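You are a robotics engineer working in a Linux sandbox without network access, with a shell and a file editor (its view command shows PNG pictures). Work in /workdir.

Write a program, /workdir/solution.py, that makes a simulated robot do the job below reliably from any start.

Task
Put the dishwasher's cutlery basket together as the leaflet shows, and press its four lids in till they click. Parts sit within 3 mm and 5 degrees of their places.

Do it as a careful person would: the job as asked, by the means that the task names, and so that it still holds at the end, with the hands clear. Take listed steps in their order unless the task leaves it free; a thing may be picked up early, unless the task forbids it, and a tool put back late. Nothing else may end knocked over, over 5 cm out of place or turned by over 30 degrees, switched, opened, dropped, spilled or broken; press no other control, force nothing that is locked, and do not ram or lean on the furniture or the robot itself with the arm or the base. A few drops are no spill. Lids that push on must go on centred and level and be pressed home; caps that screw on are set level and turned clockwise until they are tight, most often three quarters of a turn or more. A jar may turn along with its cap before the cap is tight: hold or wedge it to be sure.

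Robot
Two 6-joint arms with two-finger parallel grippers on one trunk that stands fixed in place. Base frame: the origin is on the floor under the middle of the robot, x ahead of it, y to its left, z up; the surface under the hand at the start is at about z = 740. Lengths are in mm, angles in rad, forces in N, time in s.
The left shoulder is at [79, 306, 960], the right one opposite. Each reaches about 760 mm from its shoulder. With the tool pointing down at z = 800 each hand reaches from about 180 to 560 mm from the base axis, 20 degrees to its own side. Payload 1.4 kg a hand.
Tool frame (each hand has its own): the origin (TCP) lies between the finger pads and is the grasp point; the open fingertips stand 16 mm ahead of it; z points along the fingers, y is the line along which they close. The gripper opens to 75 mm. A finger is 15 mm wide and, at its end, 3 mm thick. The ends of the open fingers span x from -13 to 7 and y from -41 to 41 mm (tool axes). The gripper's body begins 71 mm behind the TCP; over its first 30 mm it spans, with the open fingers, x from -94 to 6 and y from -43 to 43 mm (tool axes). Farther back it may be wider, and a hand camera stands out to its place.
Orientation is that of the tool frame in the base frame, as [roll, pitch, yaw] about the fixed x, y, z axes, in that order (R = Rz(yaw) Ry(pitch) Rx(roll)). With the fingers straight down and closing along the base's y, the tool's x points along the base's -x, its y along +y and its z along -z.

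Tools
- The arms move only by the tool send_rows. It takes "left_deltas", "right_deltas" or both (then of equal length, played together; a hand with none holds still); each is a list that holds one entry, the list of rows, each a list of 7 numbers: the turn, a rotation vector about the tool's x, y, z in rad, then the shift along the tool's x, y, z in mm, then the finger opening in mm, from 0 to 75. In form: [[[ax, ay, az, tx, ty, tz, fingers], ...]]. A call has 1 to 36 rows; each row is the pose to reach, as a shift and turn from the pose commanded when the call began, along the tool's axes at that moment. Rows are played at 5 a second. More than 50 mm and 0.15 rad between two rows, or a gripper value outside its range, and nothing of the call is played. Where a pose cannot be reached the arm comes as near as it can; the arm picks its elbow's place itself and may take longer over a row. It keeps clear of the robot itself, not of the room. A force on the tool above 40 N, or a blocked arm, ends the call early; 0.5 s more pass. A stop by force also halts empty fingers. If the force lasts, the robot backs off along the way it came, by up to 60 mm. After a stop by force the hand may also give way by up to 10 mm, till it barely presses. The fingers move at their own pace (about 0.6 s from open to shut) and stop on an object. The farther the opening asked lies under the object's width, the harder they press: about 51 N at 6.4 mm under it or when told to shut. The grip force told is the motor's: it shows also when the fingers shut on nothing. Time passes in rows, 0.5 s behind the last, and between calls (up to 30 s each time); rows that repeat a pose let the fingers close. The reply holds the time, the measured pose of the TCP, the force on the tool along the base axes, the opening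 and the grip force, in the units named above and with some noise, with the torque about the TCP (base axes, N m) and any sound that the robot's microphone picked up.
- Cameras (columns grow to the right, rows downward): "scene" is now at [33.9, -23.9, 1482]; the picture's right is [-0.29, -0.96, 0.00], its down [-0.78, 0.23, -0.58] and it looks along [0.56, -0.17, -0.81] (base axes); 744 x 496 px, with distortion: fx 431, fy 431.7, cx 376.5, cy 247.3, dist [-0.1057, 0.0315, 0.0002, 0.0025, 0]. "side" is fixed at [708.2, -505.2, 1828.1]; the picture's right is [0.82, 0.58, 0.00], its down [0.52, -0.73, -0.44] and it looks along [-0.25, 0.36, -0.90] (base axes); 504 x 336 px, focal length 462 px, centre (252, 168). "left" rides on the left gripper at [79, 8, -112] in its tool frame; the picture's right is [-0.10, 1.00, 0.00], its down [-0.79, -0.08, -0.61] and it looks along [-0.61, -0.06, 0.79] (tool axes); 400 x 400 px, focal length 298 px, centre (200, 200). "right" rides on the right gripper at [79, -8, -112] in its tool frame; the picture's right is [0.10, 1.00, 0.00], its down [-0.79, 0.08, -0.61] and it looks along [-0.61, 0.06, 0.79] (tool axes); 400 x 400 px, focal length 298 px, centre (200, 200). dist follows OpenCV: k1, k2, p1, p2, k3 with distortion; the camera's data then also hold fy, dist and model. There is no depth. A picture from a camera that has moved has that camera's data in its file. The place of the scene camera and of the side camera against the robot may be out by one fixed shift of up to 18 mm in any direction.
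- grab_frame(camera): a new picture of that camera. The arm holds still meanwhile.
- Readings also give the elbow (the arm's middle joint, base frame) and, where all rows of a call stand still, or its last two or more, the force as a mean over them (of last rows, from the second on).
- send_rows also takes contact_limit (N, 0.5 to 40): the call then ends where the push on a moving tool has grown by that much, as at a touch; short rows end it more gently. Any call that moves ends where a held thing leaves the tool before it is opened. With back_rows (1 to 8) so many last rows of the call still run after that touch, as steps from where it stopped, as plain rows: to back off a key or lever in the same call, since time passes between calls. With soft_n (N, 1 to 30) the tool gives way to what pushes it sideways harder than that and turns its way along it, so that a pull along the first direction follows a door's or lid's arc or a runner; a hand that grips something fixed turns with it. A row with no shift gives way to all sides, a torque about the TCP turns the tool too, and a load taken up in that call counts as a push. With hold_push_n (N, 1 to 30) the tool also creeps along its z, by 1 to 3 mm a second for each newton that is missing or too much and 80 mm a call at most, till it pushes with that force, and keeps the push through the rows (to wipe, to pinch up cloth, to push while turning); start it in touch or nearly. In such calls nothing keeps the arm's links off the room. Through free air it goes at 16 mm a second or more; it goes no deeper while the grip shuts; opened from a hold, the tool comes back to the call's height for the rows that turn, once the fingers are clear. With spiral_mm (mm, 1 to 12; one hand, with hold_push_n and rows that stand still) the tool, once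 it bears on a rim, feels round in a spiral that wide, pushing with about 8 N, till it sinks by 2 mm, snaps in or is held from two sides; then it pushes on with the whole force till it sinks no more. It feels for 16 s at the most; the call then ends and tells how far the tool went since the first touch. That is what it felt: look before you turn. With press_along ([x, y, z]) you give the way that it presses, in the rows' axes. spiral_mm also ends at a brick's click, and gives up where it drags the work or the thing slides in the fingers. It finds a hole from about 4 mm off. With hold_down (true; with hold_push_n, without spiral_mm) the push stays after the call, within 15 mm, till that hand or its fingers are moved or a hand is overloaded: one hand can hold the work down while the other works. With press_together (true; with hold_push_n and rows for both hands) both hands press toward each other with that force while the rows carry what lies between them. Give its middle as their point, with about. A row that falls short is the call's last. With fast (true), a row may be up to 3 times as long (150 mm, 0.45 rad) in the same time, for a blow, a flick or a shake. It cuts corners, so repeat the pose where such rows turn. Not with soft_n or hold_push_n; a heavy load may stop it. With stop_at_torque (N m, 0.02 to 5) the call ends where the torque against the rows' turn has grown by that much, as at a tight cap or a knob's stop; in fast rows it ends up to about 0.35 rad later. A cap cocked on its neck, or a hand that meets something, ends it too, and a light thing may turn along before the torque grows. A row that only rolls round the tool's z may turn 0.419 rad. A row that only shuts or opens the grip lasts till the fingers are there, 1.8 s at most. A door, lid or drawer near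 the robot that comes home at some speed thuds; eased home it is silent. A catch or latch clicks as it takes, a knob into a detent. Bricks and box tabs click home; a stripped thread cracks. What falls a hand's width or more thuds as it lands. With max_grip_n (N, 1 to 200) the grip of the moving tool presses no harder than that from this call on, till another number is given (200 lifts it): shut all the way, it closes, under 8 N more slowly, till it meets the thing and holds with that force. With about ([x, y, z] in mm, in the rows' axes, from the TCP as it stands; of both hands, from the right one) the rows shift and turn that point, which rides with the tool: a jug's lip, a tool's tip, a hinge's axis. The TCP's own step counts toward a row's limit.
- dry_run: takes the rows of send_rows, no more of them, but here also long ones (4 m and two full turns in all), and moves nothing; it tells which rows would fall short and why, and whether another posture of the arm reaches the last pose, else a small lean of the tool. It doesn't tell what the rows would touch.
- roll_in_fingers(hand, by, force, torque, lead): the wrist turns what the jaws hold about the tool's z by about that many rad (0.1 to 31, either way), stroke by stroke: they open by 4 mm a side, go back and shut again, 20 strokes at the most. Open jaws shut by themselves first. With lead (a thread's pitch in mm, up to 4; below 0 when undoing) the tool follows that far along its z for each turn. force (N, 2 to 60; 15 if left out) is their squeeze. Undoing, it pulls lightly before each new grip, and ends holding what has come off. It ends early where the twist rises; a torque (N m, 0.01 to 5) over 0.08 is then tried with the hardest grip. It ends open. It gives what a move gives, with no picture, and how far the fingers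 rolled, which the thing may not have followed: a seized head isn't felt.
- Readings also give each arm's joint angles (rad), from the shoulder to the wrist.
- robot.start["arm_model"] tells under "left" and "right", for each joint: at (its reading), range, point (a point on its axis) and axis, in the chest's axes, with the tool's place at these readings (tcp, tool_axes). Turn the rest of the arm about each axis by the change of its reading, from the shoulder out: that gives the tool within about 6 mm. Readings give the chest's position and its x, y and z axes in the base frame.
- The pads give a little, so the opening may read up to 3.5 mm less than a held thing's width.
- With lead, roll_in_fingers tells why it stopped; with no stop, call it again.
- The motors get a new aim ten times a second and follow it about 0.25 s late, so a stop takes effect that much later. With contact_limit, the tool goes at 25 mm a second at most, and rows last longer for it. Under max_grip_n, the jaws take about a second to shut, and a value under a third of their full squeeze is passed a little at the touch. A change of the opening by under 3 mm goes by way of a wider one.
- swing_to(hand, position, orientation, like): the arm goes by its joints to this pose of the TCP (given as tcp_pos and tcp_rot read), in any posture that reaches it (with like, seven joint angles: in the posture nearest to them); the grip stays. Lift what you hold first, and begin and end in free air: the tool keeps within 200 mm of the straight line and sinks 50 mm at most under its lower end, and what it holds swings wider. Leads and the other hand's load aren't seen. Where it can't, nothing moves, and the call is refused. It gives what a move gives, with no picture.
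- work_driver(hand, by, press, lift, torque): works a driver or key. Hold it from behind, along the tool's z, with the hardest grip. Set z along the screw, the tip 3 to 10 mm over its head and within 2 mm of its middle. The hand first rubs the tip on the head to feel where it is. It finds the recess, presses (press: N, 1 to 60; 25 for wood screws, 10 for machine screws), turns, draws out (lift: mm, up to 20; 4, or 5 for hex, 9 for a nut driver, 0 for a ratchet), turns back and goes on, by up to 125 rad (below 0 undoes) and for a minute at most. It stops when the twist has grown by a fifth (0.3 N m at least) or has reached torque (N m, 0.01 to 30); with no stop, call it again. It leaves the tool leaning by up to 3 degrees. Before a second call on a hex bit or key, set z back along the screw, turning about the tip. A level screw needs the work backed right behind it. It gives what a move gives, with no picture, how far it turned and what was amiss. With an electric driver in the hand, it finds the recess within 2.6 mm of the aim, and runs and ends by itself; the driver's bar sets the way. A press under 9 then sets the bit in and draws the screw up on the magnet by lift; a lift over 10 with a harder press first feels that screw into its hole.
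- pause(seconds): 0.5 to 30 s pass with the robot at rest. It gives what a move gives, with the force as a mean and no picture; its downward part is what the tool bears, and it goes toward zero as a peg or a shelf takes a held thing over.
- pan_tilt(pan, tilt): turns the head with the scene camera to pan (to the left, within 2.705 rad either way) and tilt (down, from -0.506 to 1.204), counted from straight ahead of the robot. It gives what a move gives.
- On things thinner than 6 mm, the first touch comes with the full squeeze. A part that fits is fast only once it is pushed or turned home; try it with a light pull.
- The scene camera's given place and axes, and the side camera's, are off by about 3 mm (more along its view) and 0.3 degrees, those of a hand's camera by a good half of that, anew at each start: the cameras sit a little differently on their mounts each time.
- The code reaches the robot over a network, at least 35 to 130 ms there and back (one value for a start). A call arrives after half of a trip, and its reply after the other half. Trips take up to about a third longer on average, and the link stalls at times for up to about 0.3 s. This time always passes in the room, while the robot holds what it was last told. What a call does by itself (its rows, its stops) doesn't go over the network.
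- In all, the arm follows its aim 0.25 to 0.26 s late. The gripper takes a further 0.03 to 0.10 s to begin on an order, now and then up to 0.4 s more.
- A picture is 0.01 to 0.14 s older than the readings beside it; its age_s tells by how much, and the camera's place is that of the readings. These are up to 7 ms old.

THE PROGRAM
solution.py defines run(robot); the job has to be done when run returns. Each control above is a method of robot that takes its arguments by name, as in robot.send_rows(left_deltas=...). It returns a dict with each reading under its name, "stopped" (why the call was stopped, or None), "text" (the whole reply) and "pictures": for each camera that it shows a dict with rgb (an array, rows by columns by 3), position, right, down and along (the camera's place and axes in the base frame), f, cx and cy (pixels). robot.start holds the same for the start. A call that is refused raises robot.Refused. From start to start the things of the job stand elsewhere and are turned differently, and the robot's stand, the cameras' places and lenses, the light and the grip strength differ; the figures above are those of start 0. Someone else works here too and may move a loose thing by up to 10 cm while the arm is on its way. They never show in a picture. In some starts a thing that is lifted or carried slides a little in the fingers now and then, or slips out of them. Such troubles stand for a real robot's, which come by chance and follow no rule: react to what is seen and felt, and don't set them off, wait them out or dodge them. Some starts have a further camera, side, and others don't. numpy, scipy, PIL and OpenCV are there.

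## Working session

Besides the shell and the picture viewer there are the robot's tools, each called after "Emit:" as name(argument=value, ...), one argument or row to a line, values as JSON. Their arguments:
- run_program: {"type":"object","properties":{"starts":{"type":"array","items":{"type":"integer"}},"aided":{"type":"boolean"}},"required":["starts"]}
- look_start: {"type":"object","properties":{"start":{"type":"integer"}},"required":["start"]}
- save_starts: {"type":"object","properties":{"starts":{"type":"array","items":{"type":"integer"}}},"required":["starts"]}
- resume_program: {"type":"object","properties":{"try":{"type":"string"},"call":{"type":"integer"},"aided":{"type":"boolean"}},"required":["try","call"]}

Start 0 reads:
time: 0.0
left_tcp_pos: [298.2, 398.6, 982.3]
left_tcp_rot: [3.133, -0.009, -3.14]
left_ft_force: [-0.8, 0.1, -0.7]
left_wrist_torque: [0.03, -0.01, 0.02]
left_grip_width: 74.9
left_gripper_force: 0.1
left_joint angles: [-0.33, 0.108, 0.0, 1.705, 1.335, 1.583, -0.328]
left_elbow: [106.4, 314.5, 1225.5]
right_tcp_pos: [317.9, -232.4, 984.7]
right_tcp_rot: [3.133, -0.002, -3.141]
right_ft_force: [-0.7, -0.1, 0.0]
right_wrist_torque: [0.04, 0.0, -0.02]
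right_grip_width: 74.8
right_gripper_force: 0.1
right_joint angles: [0.216, 0.141, 0.0, 1.656, 1.344, 1.562, 0.216]
right_elbow: [115.0, -288.0, 1221.3]
chest position: [0.1, -0.0, 960.0]
chest axes: [[1.0, 0.0, 0.0], [0.0, 1.0, 0.0], [0.0, 0.0, 1.0]]
head pan, tilt: [-0.29, 0.946]
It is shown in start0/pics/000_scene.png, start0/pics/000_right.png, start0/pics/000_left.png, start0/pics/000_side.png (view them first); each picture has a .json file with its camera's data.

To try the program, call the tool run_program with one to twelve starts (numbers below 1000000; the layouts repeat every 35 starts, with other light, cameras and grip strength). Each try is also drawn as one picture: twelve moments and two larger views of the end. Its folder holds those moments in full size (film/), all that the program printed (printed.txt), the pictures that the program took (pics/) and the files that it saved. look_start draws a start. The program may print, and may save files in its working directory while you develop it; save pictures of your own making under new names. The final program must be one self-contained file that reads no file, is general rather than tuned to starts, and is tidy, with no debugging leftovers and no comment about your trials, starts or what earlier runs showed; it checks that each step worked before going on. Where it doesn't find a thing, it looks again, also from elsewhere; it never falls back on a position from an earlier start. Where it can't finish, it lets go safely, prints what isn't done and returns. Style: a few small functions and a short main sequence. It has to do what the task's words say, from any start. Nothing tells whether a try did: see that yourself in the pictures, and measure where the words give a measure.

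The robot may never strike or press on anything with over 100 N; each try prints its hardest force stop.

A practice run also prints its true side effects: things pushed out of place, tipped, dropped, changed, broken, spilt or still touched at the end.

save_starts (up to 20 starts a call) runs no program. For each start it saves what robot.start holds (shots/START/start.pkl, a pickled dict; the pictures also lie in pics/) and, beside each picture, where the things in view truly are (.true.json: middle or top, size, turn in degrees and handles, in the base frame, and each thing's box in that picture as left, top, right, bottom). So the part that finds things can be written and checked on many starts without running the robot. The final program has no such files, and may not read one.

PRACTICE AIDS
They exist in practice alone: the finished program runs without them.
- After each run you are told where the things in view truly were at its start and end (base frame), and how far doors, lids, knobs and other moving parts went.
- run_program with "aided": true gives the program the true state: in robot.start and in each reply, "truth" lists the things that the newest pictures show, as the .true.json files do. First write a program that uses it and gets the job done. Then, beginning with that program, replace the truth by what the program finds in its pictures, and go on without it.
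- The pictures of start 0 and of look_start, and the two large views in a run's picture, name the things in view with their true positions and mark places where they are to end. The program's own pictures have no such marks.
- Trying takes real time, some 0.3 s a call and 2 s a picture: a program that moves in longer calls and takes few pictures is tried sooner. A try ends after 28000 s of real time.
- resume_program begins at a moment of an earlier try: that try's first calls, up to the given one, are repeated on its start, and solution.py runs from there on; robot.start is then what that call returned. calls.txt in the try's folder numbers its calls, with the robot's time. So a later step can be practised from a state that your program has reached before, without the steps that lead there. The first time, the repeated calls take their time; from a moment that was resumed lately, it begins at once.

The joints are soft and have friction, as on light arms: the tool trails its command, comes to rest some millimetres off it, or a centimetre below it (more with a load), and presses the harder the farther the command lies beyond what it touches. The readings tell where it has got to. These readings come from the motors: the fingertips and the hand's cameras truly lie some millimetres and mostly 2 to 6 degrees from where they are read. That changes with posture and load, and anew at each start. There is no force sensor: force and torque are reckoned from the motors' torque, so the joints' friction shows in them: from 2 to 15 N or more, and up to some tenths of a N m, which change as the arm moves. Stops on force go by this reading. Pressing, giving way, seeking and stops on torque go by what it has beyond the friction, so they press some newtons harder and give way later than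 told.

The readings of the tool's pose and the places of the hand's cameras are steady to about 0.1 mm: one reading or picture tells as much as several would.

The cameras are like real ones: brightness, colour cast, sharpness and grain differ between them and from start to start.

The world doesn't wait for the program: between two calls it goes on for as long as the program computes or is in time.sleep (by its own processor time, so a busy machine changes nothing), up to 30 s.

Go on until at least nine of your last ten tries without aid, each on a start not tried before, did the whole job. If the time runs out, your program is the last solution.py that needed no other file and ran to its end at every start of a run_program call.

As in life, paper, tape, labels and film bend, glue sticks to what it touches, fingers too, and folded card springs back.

```bash
cd /workdir; ls -laR . | head -50; nproc; free -g; python3 -V; python3 -c "import cv2, scipy, numpy; print(cv2.__version__, scipy.__version__, numpy.__version__)"; pip list 2>/dev/null
```

```text
.:
total 16
drwxr-xr-x  4 agent agent 4096 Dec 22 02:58 .
drwxr-xr-x 22 root  root  4096 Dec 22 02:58 ..
drwxr-xr-x  2 agent agent 4096 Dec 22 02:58 pics
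drwxr-xr-x  3 agent agent 4096 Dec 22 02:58 start0

./pics:
total 8
drwxr-xr-x 2 agent agent 4096 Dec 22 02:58 .
drwxr-xr-x 4 agent agent 4096 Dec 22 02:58 ..

./start0:
total 12
drwxr-xr-x 3 agent agent 4096 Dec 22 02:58 .
drwxr-xr-x 4 agent agent 4096 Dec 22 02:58 ..
drwxr-xr-x 2 agent agent 4096 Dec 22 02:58 pics

./start0/pics:
total 1232
drwxr-xr-x 2 agent agent   4096 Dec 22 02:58 .
drwxr-xr-x 3 agent agent   4096 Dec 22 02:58 ..
-rw-r--r-- 1 agent agent    196 Jan  1  1970 000_left.json
-rw-r--r-- 1 agent agent 198965 Jan  1  1970 000_left.png
-rw-r--r-- 1 agent agent    197 Jan  1  1970 000_right.json
-rw-r--r-- 1 agent agent 225023 Jan  1  1970 000_right.png
-rw-r--r-- 1 agent agent    274 Jan  1  1970 000_scene.json
-rw-r--r-- 1 agent agent 505680 Jan  1  1970 000_scene.png
-rw-r--r-- 1 agent agent    195 Jan  1  1970 000_side.json
-rw-r--r-- 1 agent agent 300990 Jan  1  1970 000_side.png
2
               total        used        free      shared  buff/cache   available
Mem:               3           0           3           0           0           3
Swap:              0           0           0
Python 3.13.15
4.12.0 1.16.1 2.3.5
```

View /workdir/start0/pics/000_scene.png

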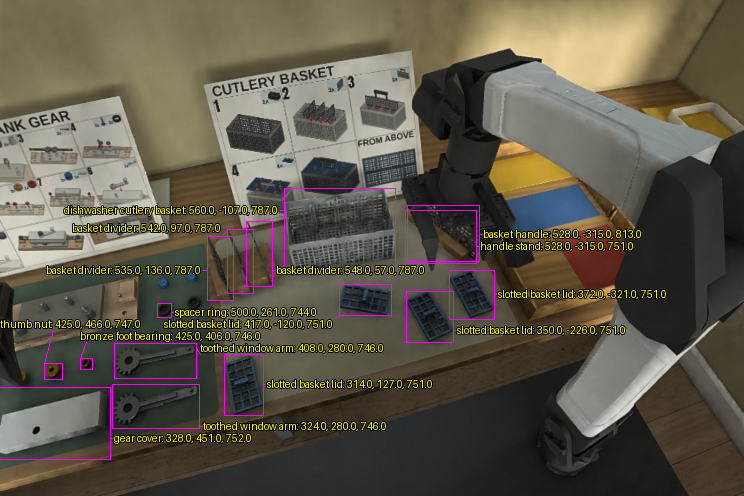

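View /workdir/start0/pics/000_right.png

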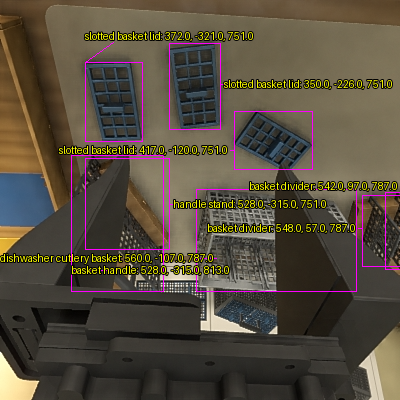

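View /workdir/start0/pics/000_left.png

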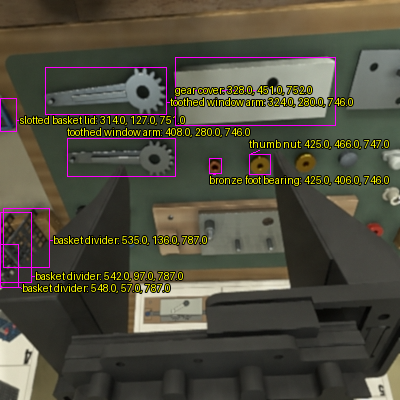

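View /workdir/start0/pics/000_side.png

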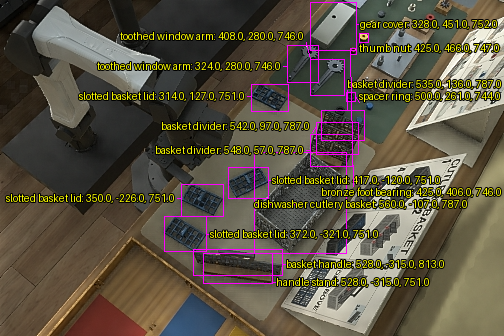

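Emit:
save_starts(
  starts=[0,1,2,3,4,5,6,7,8,9,10,11,12,13,14,15,16,17,18,19],
)

```text
shots/0: start.pkl, pics/000_scene.true.json, pics/000_right.true.json, pics/000_left.true.json, pics/000_side.true.json
shots/1: start.pkl, pics/000_scene.true.json, pics/000_right.true.json, pics/000_left.true.json, pics/000_side.true.json
shots/2: start.pkl, pics/000_scene.true.json, pics/000_right.true.json, pics/000_left.true.json, pics/000_side.true.json
shots/3: start.pkl, pics/000_scene.true.json, pics/000_right.true.json, pics/000_left.true.json, pics/000_side.true.json
shots/4: start.pkl, pics/000_scene.true.json, pics/000_right.true.json, pics/000_left.true.json, pics/000_side.true.json
shots/5: start.pkl, pics/000_scene.true.json, pics/000_right.true.json, pics/000_left.true.json, pics/000_side.true.json
shots/6: start.pkl, pics/000_scene.true.json, pics/000_right.true.json, pics/000_left.true.json, pics/000_side.true.json
shots/7: start.pkl, pics/000_scene.true.json, pics/000_right.true.json, pics/000_left.true.json, pics/000_side.true.json
shots/8: start.pkl, pics/000_scene.true.json, pics/000_right.true.json, pics/000_left.true.json, pics/000_side.true.json
shots/9: start.pkl, pics/000_scene.true.json, pics/000_right.true.json, pics/000_left.true.json, pics/000_side.true.json
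shots/10: start.pkl, pics/000_scene.true.json, pics/000_right.true.json, pics/000_left.true.json, pics/000_side.true.json
shots/11: start.pkl, pics/000_scene.true.json, pics/000_right.true.json, pics/000_left.true.json, pics/000_side.true.json
shots/12: start.pkl, pics/000_scene.true.json, pics/000_right.true.json, pics/000_left.true.json, pics/000_side.true.json
shots/13: start.pkl, pics/000_scene.true.json, pics/000_right.true.json, pics/000_left.true.json, pics/000_side.true.json
shots/14: start.pkl, pics/000_scene.true.json, pics/000_right.true.json, pics/000_left.true.json, pics/000_side.true.json
shots/15: start.pkl, pics/000_scene.true.json, pics/000_right.true.json, pics/000_left.true.json, pics/000_side.true.json
shots/16: start.pkl, pics/000_scene.true.json, pics/000_right.true.json, pics/000_left.true.json, pics/000_side.true.json
shots/17: start.pkl, pics/000_scene.true.json, pics/000_right.true.json, pics/000_left.true.json, pics/000_side.true.json
shots/18: start.pkl, pics/000_scene.true.json, pics/000_right.true.json, pics/000_left.true.json, pics/000_side.true.json
shots/19: start.pkl, pics/000_scene.true.json, pics/000_right.true.json, pics/000_left.true.json, pics/000_side.true.json
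```

```bash
cd /workdir; cat start0/pics/*.json; ls -R shots | head -40; cat shots/0/pics/*scene.true.json
```

```text
{"position": [220.8, 405.0, 1095.1], "right": [0.0972, 0.9952, 0.0079], "down": [0.7935, -0.0824, 0.603], "along": [0.6008, -0.0524, -0.7977], "f": 297.5, "cx": 200.0, "cy": 200.0, "age_s": 0.046}{"position": [239.2, -240.6, 1097.0], "right": [-0.0963, 0.9953, 0.0089], "down": [0.7887, 0.0708, 0.6108], "along": [0.6073, 0.0659, -0.7918], "f": 297.5, "cx": 200.0, "cy": 200.0, "age_s": 0.048}{"position": [33.9, -23.9, 1482.0], "right": [-0.2862, -0.9582, 0.0], "down": [-0.7776, 0.2322, -0.5843], "along": [0.5599, -0.1672, -0.8115], "f": 431.0, "cx": 376.5, "cy": 247.3, "fy": 431.7, "dist": [-0.1057, 0.0315, 0.0002, 0.0025, 0], "model": "radial", "age_s": 0.035}{"position": [708.2, -505.2, 1828.1], "right": [0.8158, 0.5784, 0.0], "down": [0.5196, -0.7329, -0.4392], "along": [-0.254, 0.3582, -0.8984], "f": 461.6, "cx": 252.0, "cy": 168.0, "age_s": 0.054}shots:
0
1
10
11
12
13
14
15
16
17
18
19
2
3
4
5
6
7
8
9

shots/0:
pics
start.pkl

shots/0/pics:
000_left.json
000_left.png
000_left.true.json
000_right.json
000_right.png
000_right.true.json
000_scene.json
000_scene.png
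000_scene.true.json
000_side.json
000_side.png
000_side.true.json

{"time_s": 0.0, "things": [{"name": "dishwasher cutlery basket", "centre": [560.0, -107.0, 787.0], "size": [202.0, 110.0, 95.0], "yaw": -95.0, "tilt": 0, "foot_top_z": [740.0, 835.0], "box": [284, 188, 395, 273]}, {"name": "basket divider", "centre": [535.0, 136.0, 787.0], "size": [103.0, 3.0, 83.0], "yaw": 9.0, "tilt": 0, "foot_top_z": [746.0, 829.0], "box": [207, 236, 233, 300]}, {"name": "basket divider", "centre": [542.0, 97.0, 787.0], "size": [103.0, 3.0, 83.0], "yaw": 9.0, "tilt": 0, "foot_top_z": [746.0, 829.0], "box": [227, 229, 253, 293]}, {"name": "basket divider", "centre": [548.0, 57.0, 787.0], "size": [103.0, 3.0, 83.0], "yaw": 9.0, "tilt": 0, "foot_top_z": [746.0, 829.0], "box": [246, 221, 272, 286]}, {"name": "basket handle", "centre": [528.0, -315.0, 813.0], "size": [195.0, 10.0, 134.0], "yaw": 27.0, "tilt": 0, "foot_top_z": [746.0, 880.0], "box": [407, 205, 479, 261]}, {"name": "slotted basket lid", "centre": [314.0, 127.0, 751.0], "size": [91.0, 49.0, 22.0], "yaw": -176.0, "tilt": 0, "foot_top_z": [740.0, 762.0], "box": [224, 354, 263, 415]}, {"name": "slotted basket lid", "centre": [417.0, -120.0, 751.0], "size": [91.0, 49.0, 22.0], "yaw": -117.0, "tilt": 0, "foot_top_z": [740.0, 762.0], "box": [339, 284, 391, 315]}, {"name": "slotted basket lid", "centre": [350.0, -226.0, 751.0], "size": [91.0, 49.0, 22.0], "yaw": 9.0, "tilt": 0, "foot_top_z": [740.0, 762.0], "box": [406, 291, 453, 342]}, {"name": "slotted basket lid", "centre": [372.0, -321.0, 751.0], "size": [91.0, 49.0, 22.0], "yaw": 4.0, "tilt": 0, "foot_top_z": [740.0, 762.0], "box": [449, 270, 494, 319]}, {"name": "gear cover", "centre": [328.0, 451.0, 752.0], "size": [168.0, 59.0, 24.0], "yaw": -90.0, "tilt": 0, "foot_top_z": [740.0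, 764.0], "box": [-4, 387, 110, 459]}, {"name": "toothed window arm", "centre": [324.0, 280.0, 746.0], "size": [146.0, 53.0, 13.0], "yaw": -88.0, "tilt": 0, "foot_top_z": [740.0, 753.0], "box": [112, 384, 199, 428]}, {"name": "bronze foot bearing", "centre": [425.0, 406.0, 746.0], "size": [15.0, 15.0, 12.0], "yaw": -90.0, "tilt": 0, "foot_top_z": [740.0, 752.0], "box": [80, 358, 92, 369]}, {"name": "thumb nut", "centre": [425.0, 466.0, 747.0], "size": [24.0, 24.0, 14.0], "yaw": -90.0, "tilt": 0, "foot_top_z": [740.0, 754.0], "box": [44, 363, 62, 379]}, {"name": "toothed window arm", "centre": [408.0, 280.0, 746.0], "size": [146.0, 53.0, 13.0], "yaw": -93.0, "tilt": 0, "foot_top_z": [740.0, 753.0], "box": [114, 343, 196, 378]}, {"name": "handle stand", "centre": [528.0, -315.0, 751.0], "size": [160.0, 44.0, 22.0], "yaw": 27.0, "tilt": 0, "foot_top_z": [740.0, 762.0], "box": [405, 210, 476, 263]}, {"name": "spacer ring", "centre": [500.0, 261.0, 744.0], "size": [25.0, 25.0, 8.0], "yaw": -90.0, "tilt": 0, "foot_top_z": [740.0, 748.0], "box": [157, 303, 171, 317]}]}
```

```bash
cd /workdir; mkdir -p v; cat > up.py <<'E'
import sys
from PIL import Image
def up(src,dst,box=None,k=3):
    im=Image.open(src).convert('RGB')
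    if box: im=im.crop(box)
    im.resize((int(im.width*k),int(im.height*k)),Image.BICUBIC).save(dst)
if __name__=='__main__':
    a=sys.argv
    up(a[1],a[2],tuple(map(int,a[4:8])) if len(a)>4 else None,float(a[3]))
E
python3 up.py shots/0/pics/000_scene.png v/a.png 4 190 40 510 350
python3 up.py shots/0/pics/000_right.png v/b.png 3
python3 - <<'E'
import pickle
s=pickle.load(open('shots/0/start.pkl','rb'))
for k,v in s.items():
    if k=='pictures':
        for c,p in v.items(): print(c,{a:(b if a!='rgb' else b.shape) for a,b in p.items()})
    else: print(k,repr(v))
E
```

```text
stopped None
text 'time: 0.0\nleft_tcp_pos: [298.2, 398.6, 982.3]\nleft_tcp_rot: [3.133, -0.009, -3.14]\nleft_ft_force: [-0.8, 0.1, -0.7]\nleft_wrist_torque: [0.03, -0.01, 0.02]\nleft_grip_width: 74.9\nleft_gripper_force: 0.1\nleft_joint angles: [-0.33, 0.108, 0.0, 1.705, 1.335, 1.583, -0.328]\nleft_elbow: [106.4, 314.5, 1225.5]\nright_tcp_pos: [317.9, -232.4, 984.7]\nright_tcp_rot: [3.133, -0.002, -3.141]\nright_ft_force: [-0.7, -0.1, 0.0]\nright_wrist_torque: [0.04, 0.0, -0.02]\nright_grip_width: 74.8\nright_gripper_force: 0.1\nright_joint angles: [0.216, 0.141, 0.0, 1.656, 1.344, 1.562, 0.216]\nright_elbow: [115.0, -288.0, 1221.3]\nchest position: [0.1, -0.0, 960.0]\nchest axes: [[1.0, 0.0, 0.0], [0.0, 1.0, 0.0], [0.0, 0.0, 1.0]]\nhead pan, tilt: [-0.29, 0.946]'
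time 0.0
left_tcp_pos [298.2, 398.6, 982.3]
left_tcp_rot [3.133, -0.009, -3.14]
left_ft_force [-0.8, 0.1, -0.7]
left_wrist_torque [0.03, -0.01, 0.02]
left_grip_width 74.9
left_gripper_force 0.1
left_joint angles [-0.33, 0.108, 0.0, 1.705, 1.335, 1.583, -0.328]
left_elbow [106.4, 314.5, 1225.5]
right_tcp_pos [317.9, -232.4, 984.7]
right_tcp_rot [3.133, -0.002, -3.141]
right_ft_force [-0.7, -0.1, 0.0]
right_wrist_torque [0.04, 0.0, -0.02]
right_grip_width 74.8
right_gripper_force 0.1
right_joint angles [0.216, 0.141, 0.0, 1.656, 1.344, 1.562, 0.216]
right_elbow [115.0, -288.0, 1221.3]
chest position [0.1, -0.0, 960.0]
chest axes [[1.0, 0.0, 0.0], [0.0, 1.0, 0.0], [0.0, 0.0, 1.0]]
head pan, tilt [-0.29, 0.946]
scene {'position': array([  33.9,  -23.9, 1482. ]), 'right': array([-0.2862, -0.9582,  0.    ]), 'down': array([-0.7776,  0.2322, -0.5843]), 'along': array([ 0.5599, -0.1672, -0.8115]), 'f': 431.0, 'cx': 376.5, 'cy': 247.3, 'fy': 431.7, 'dist': array([-0.1057,  0.0315,  0.0002,  0.0025,  0.    ]), 'model': 'radial', 'age_s': 0.035, 'rgb': (496, 744, 3)}
right {'position': array([ 239.2, -240.6, 1097. ]), 'right': array([-0.0963,  0.9953,  0.0089]), 'down': array([0.7887, 0.0708, 0.6108]), 'along': array([ 0.6073,  0.0659, -0.7918]), 'f': 297.5, 'cx': 200.0, 'cy': 200.0, 'age_s': 0.048, 'rgb': (400, 400, 3)}
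left {'position': array([ 220.8,  405. , 1095.1]), 'right': array([0.0972, 0.9952, 0.0079]), 'down': array([ 0.7935, -0.0824,  0.603 ]), 'along': array([ 0.6008, -0.0524, -0.7977]), 'f': 297.5, 'cx': 200.0, 'cy': 200.0, 'age_s': 0.046, 'rgb': (400, 400, 3)}
side {'position': array([ 708.2, -505.2, 1828.1]), 'right': array([0.8158, 0.5784, 0.    ]), 'down': array([ 0.5196, -0.7329, -0.4392]), 'along': array([-0.254 ,  0.3582, -0.8984]), 'f': 461.6, 'cx': 252.0, 'cy': 168.0, 'age_s': 0.054, 'rgb': (336, 504, 3)}
arm_model {'left': {'at': [-0.33004, 0.10769, 0.0, 1.70449, 1.33553, 1.58214, -0.32882], 'range': [[-2.58309, 3.01942], [-1.53589, 2.05949], [0.0, 0.0], [0.03491, 3.05433], [-1.53589, 1.53589], [0.03491, 3.10669], [-2.05949, 2.05949]], 'point': [[60.0, 300.0, -40.9], [78.9, 306.5, 0.0], [78.9, 306.5, 0.0], [105.8, 315.7, 262.5], [344.4, 397.4, 262.1], [381.3, 410.1, 187.9], [343.6, 397.6, 152.8]], 'axis': [[0.0, 0.0, -1.0], [-0.3241, 0.946, 0.0], [0.0, 0.0, 0.0], [-0.3241, 0.946, 0.0], [-0.3241, 0.946, 0.0], [0.946, 0.3241, -0.0062], [0.0095, -0.0088, 0.9999]], 'slides': [False, False, False, False, False, False, False], 'tcp': [298.4, 398.7, 22.3], 'tool_axes': [[-1.0, -0.0013, 0.0095], [-0.0012, 1.0, 0.0088], [-0.0095, 0.0088, -0.9999]]}, 'right': {'at': [0.21572, 0.1405, 0.0, 1.65684, 1.34355, 1.56224, 0.21625], 'range': [[-2.58309, 3.01942], [-1.53589, 2.05949], [0.0, 0.0], [0.03491, 3.05433], [-1.53589, 1.53589], [0.03491, 3.10669], [-2.05949, 2.05949]], 'point': [[60.0, -300.0, -40.9], [79.5, -295.7, 0.0], [79.5, -295.7, 0.0], [115.7, -287.8, 261.4], [362.0, -233.8, 264.8], [400.7, -225.3, 190.9], [362.0, -233.5, 155.5]], 'axis': [[0.0, 0.0, 1.0], [-0.2141, 0.9768, 0.0], [0.0, 0.0, 0.0], [-0.2141, 0.9768, 0.0], [-0.2141, 0.9768, 0.0], [-0.9768, -0.2141, -0.0007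], [-0.0012, 0.0084, -1.0]], 'slides': [False, False, False, False, False, False, False], 'tcp': [317.9, -232.4, 24.6], 'tool_axes': [[-1.0, 0.0004, 0.0012], [0.0004, 1.0, 0.0084], [-0.0012, 0.0084, -1.0]]}}
```

View /workdir/v/a.png

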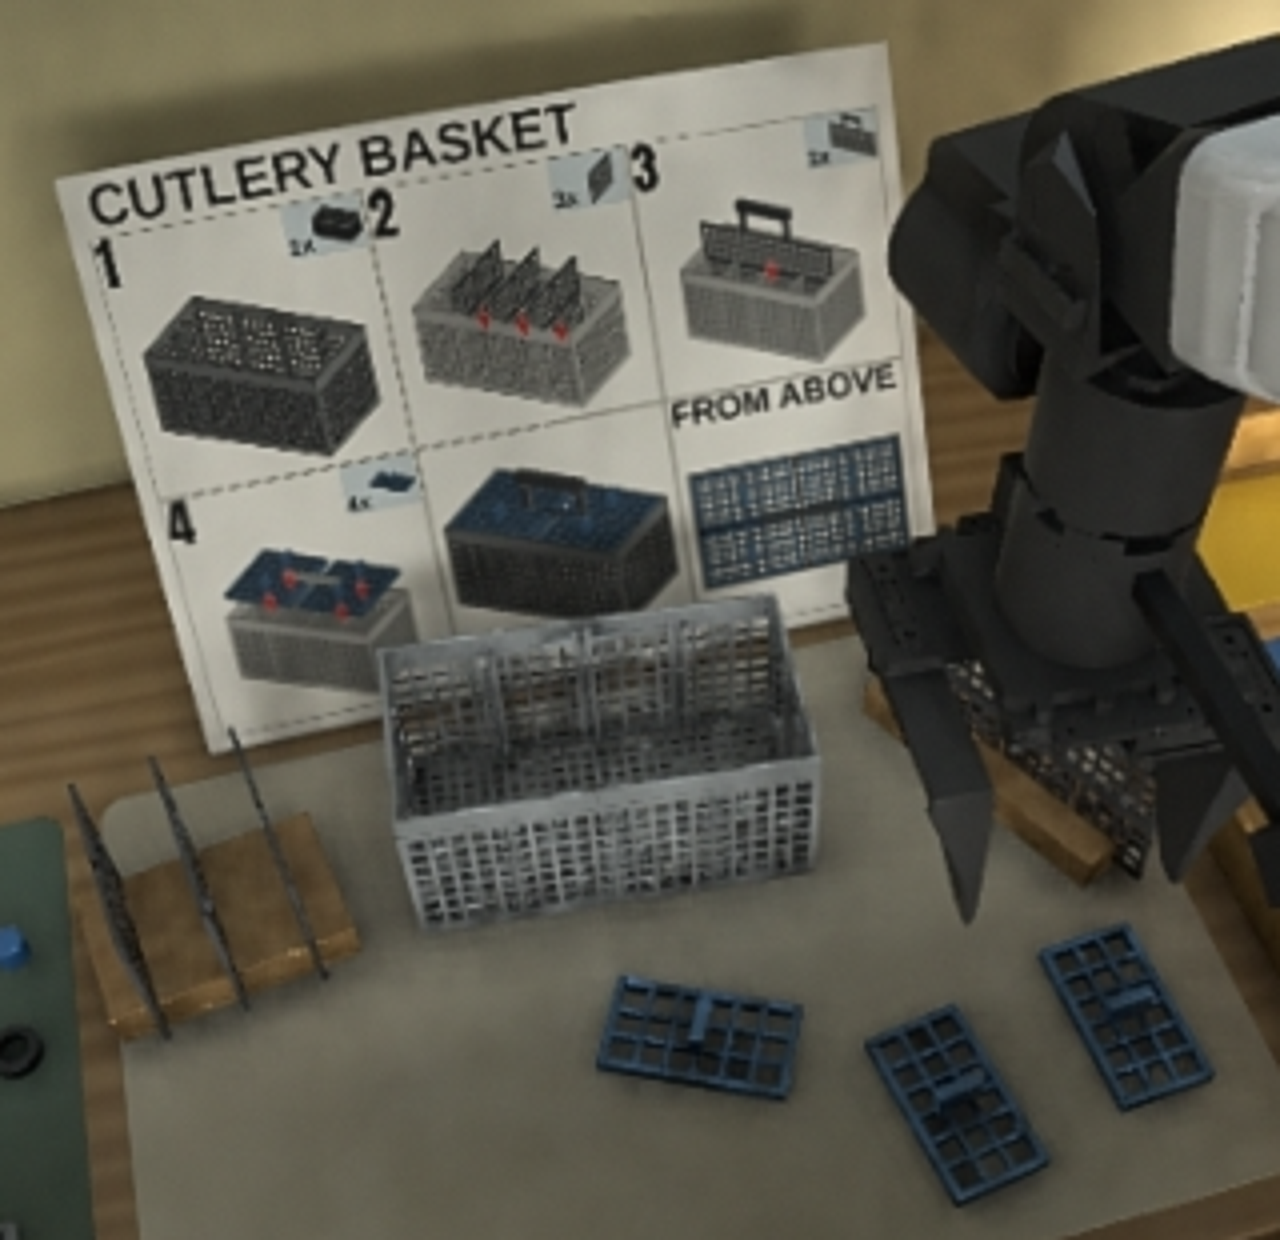

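View /workdir/v/b.png

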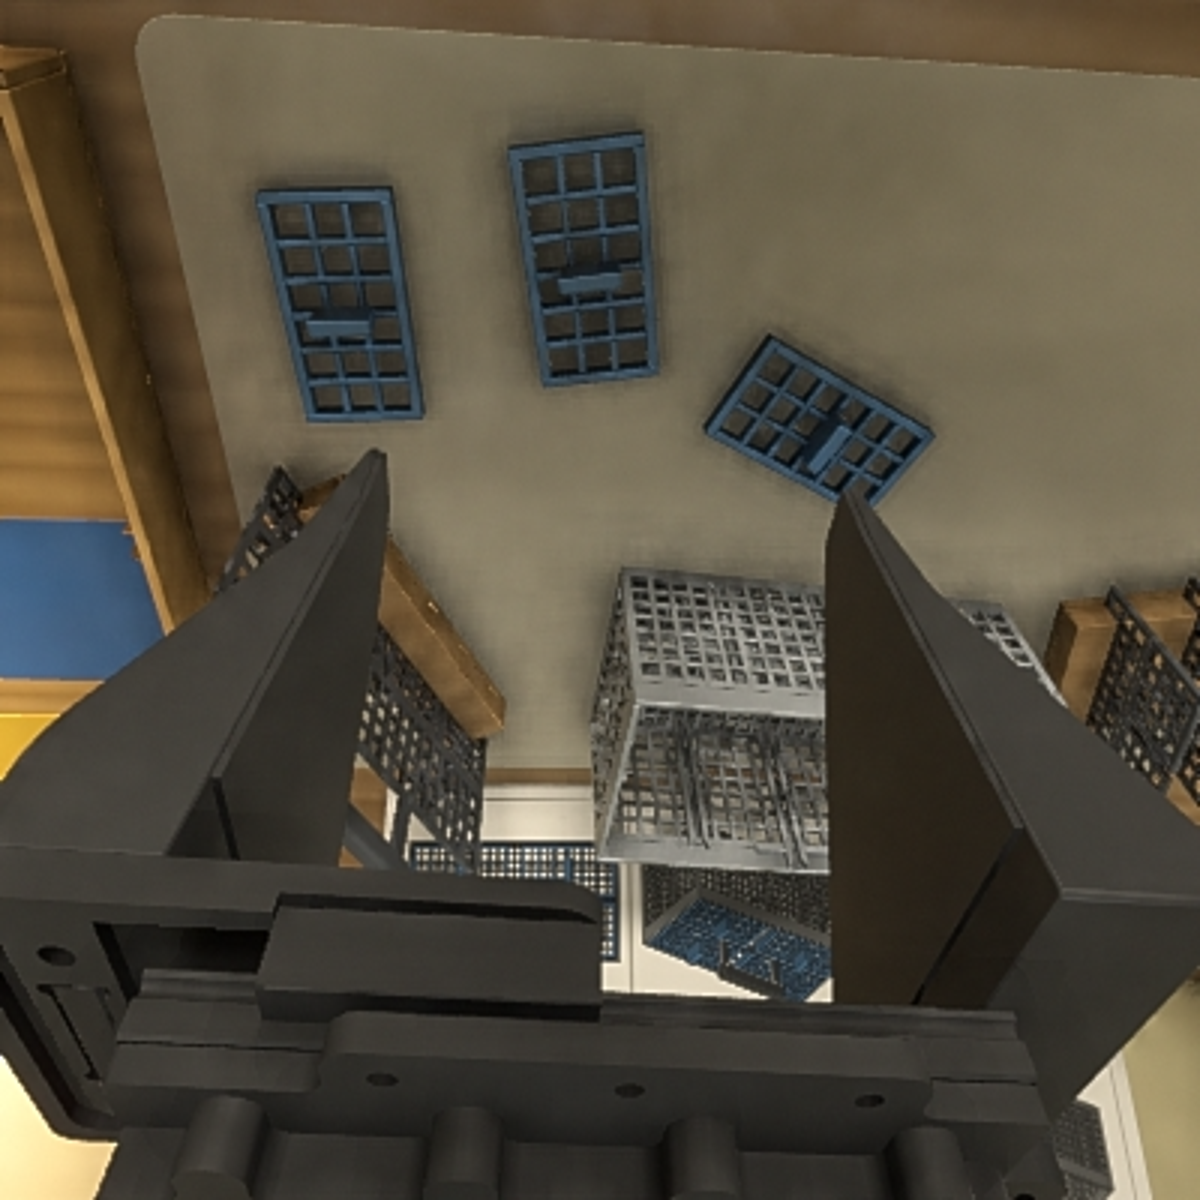

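Emit:
save_starts(
  starts=[20,21,22,23,24,25,26,27,28,29,30,31,32,33,34],
)

```text
shots/20: start.pkl, pics/000_scene.true.json, pics/000_right.true.json, pics/000_left.true.json, pics/000_side.true.json
shots/21: start.pkl, pics/000_scene.true.json, pics/000_right.true.json, pics/000_left.true.json, pics/000_side.true.json
shots/22: start.pkl, pics/000_scene.true.json, pics/000_right.true.json, pics/000_left.true.json, pics/000_side.true.json
shots/23: start.pkl, pics/000_scene.true.json, pics/000_right.true.json, pics/000_left.true.json, pics/000_side.true.json
shots/24: start.pkl, pics/000_scene.true.json, pics/000_right.true.json, pics/000_left.true.json, pics/000_side.true.json
shots/25: start.pkl, pics/000_scene.true.json, pics/000_right.true.json, pics/000_left.true.json, pics/000_side.true.json
shots/26: start.pkl, pics/000_scene.true.json, pics/000_right.true.json, pics/000_left.true.json, pics/000_side.true.json
shots/27: start.pkl, pics/000_scene.true.json, pics/000_right.true.json, pics/000_left.true.json, pics/000_side.true.json
shots/28: start.pkl, pics/000_scene.true.json, pics/000_right.true.json, pics/000_left.true.json, pics/000_side.true.json
shots/29: start.pkl, pics/000_scene.true.json, pics/000_right.true.json, pics/000_left.true.json, pics/000_side.true.json
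shots/30: start.pkl, pics/000_scene.true.json, pics/000_right.true.json, pics/000_left.true.json, pics/000_side.true.json
shots/31: start.pkl, pics/000_scene.true.json, pics/000_right.true.json, pics/000_left.true.json, pics/000_side.true.json
shots/32: start.pkl, pics/000_scene.true.json, pics/000_right.true.json, pics/000_left.true.json, pics/000_side.true.json
shots/33: start.pkl, pics/000_scene.true.json, pics/000_right.true.json, pics/000_left.true.json, pics/000_side.true.json
shots/34: start.pkl, pics/000_scene.true.json, pics/000_right.true.json, pics/000_left.true.json, pics/000_side.true.json
```

```bash
cd /workdir; python3 - <<'E'
from PIL import Image, ImageDraw
import os
for b in range(0,35,6):
    M=Image.new('RGB',(744*2,496*3))
    for i in range(6):
        if b+i>=35: break
        im=Image.open(f'shots/{b+i}/pics/000_scene.png').convert('RGB')
        ImageDraw.Draw(im).text((5,5),str(b+i),fill=(255,0,0))
        M.paste(im,(744*(i%2),496*(i//2)))
    M.save(f'v/m{b//6}.png')
import json,pickle
for s in range(35):
    T={}
    for c in ['scene','left','right','side']:
        p=f'shots/{s}/pics/000_{c}.true.json'
        if os.path.exists(p):
            for t in json.load(open(p))['things']:
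                T[(t['name'],tuple(t['centre']))]=t
    st=pickle.load(open(f'shots/{s}/start.pkl','rb'))
    print('==',s,list(st['pictures']),st['left_tcp_pos'],st['right_tcp_pos'],st['chest position'],st['head pan, tilt'])
    for k,t in sorted(T.items()):
        if 'basket' in k[0] or 'stand' in k[0] or 'rack' in k[0]:
            print('   ',k[0][-12:],t['centre'],t['size'],t['yaw'])
E
```

```text
== 0 ['scene', 'right', 'left', 'side'] [298.2, 398.6, 982.3] [317.9, -232.4, 984.7] [0.1, -0.0, 960.0] [-0.29, 0.946]
    sket divider [535.0, 136.0, 787.0] [103.0, 3.0, 83.0] 9.0
    sket divider [542.0, 97.0, 787.0] [103.0, 3.0, 83.0] 9.0
    sket divider [548.0, 57.0, 787.0] [103.0, 3.0, 83.0] 9.0
    asket handle [528.0, -315.0, 813.0] [195.0, 10.0, 134.0] 27.0
    tlery basket [560.0, -107.0, 787.0] [202.0, 110.0, 95.0] -95.0
    handle stand [528.0, -315.0, 751.0] [160.0, 44.0, 22.0] 27.0
    d basket lid [314.0, 127.0, 751.0] [91.0, 49.0, 22.0] -176.0
    d basket lid [350.0, -226.0, 751.0] [91.0, 49.0, 22.0] 9.0
    d basket lid [372.0, -321.0, 751.0] [91.0, 49.0, 22.0] 4.0
    d basket lid [417.0, -120.0, 751.0] [91.0, 49.0, 22.0] -117.0Traceback (most recent call last):
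  File "<stdin>", line 20, in <module>
KeyError: 'head pan, tilt'
```

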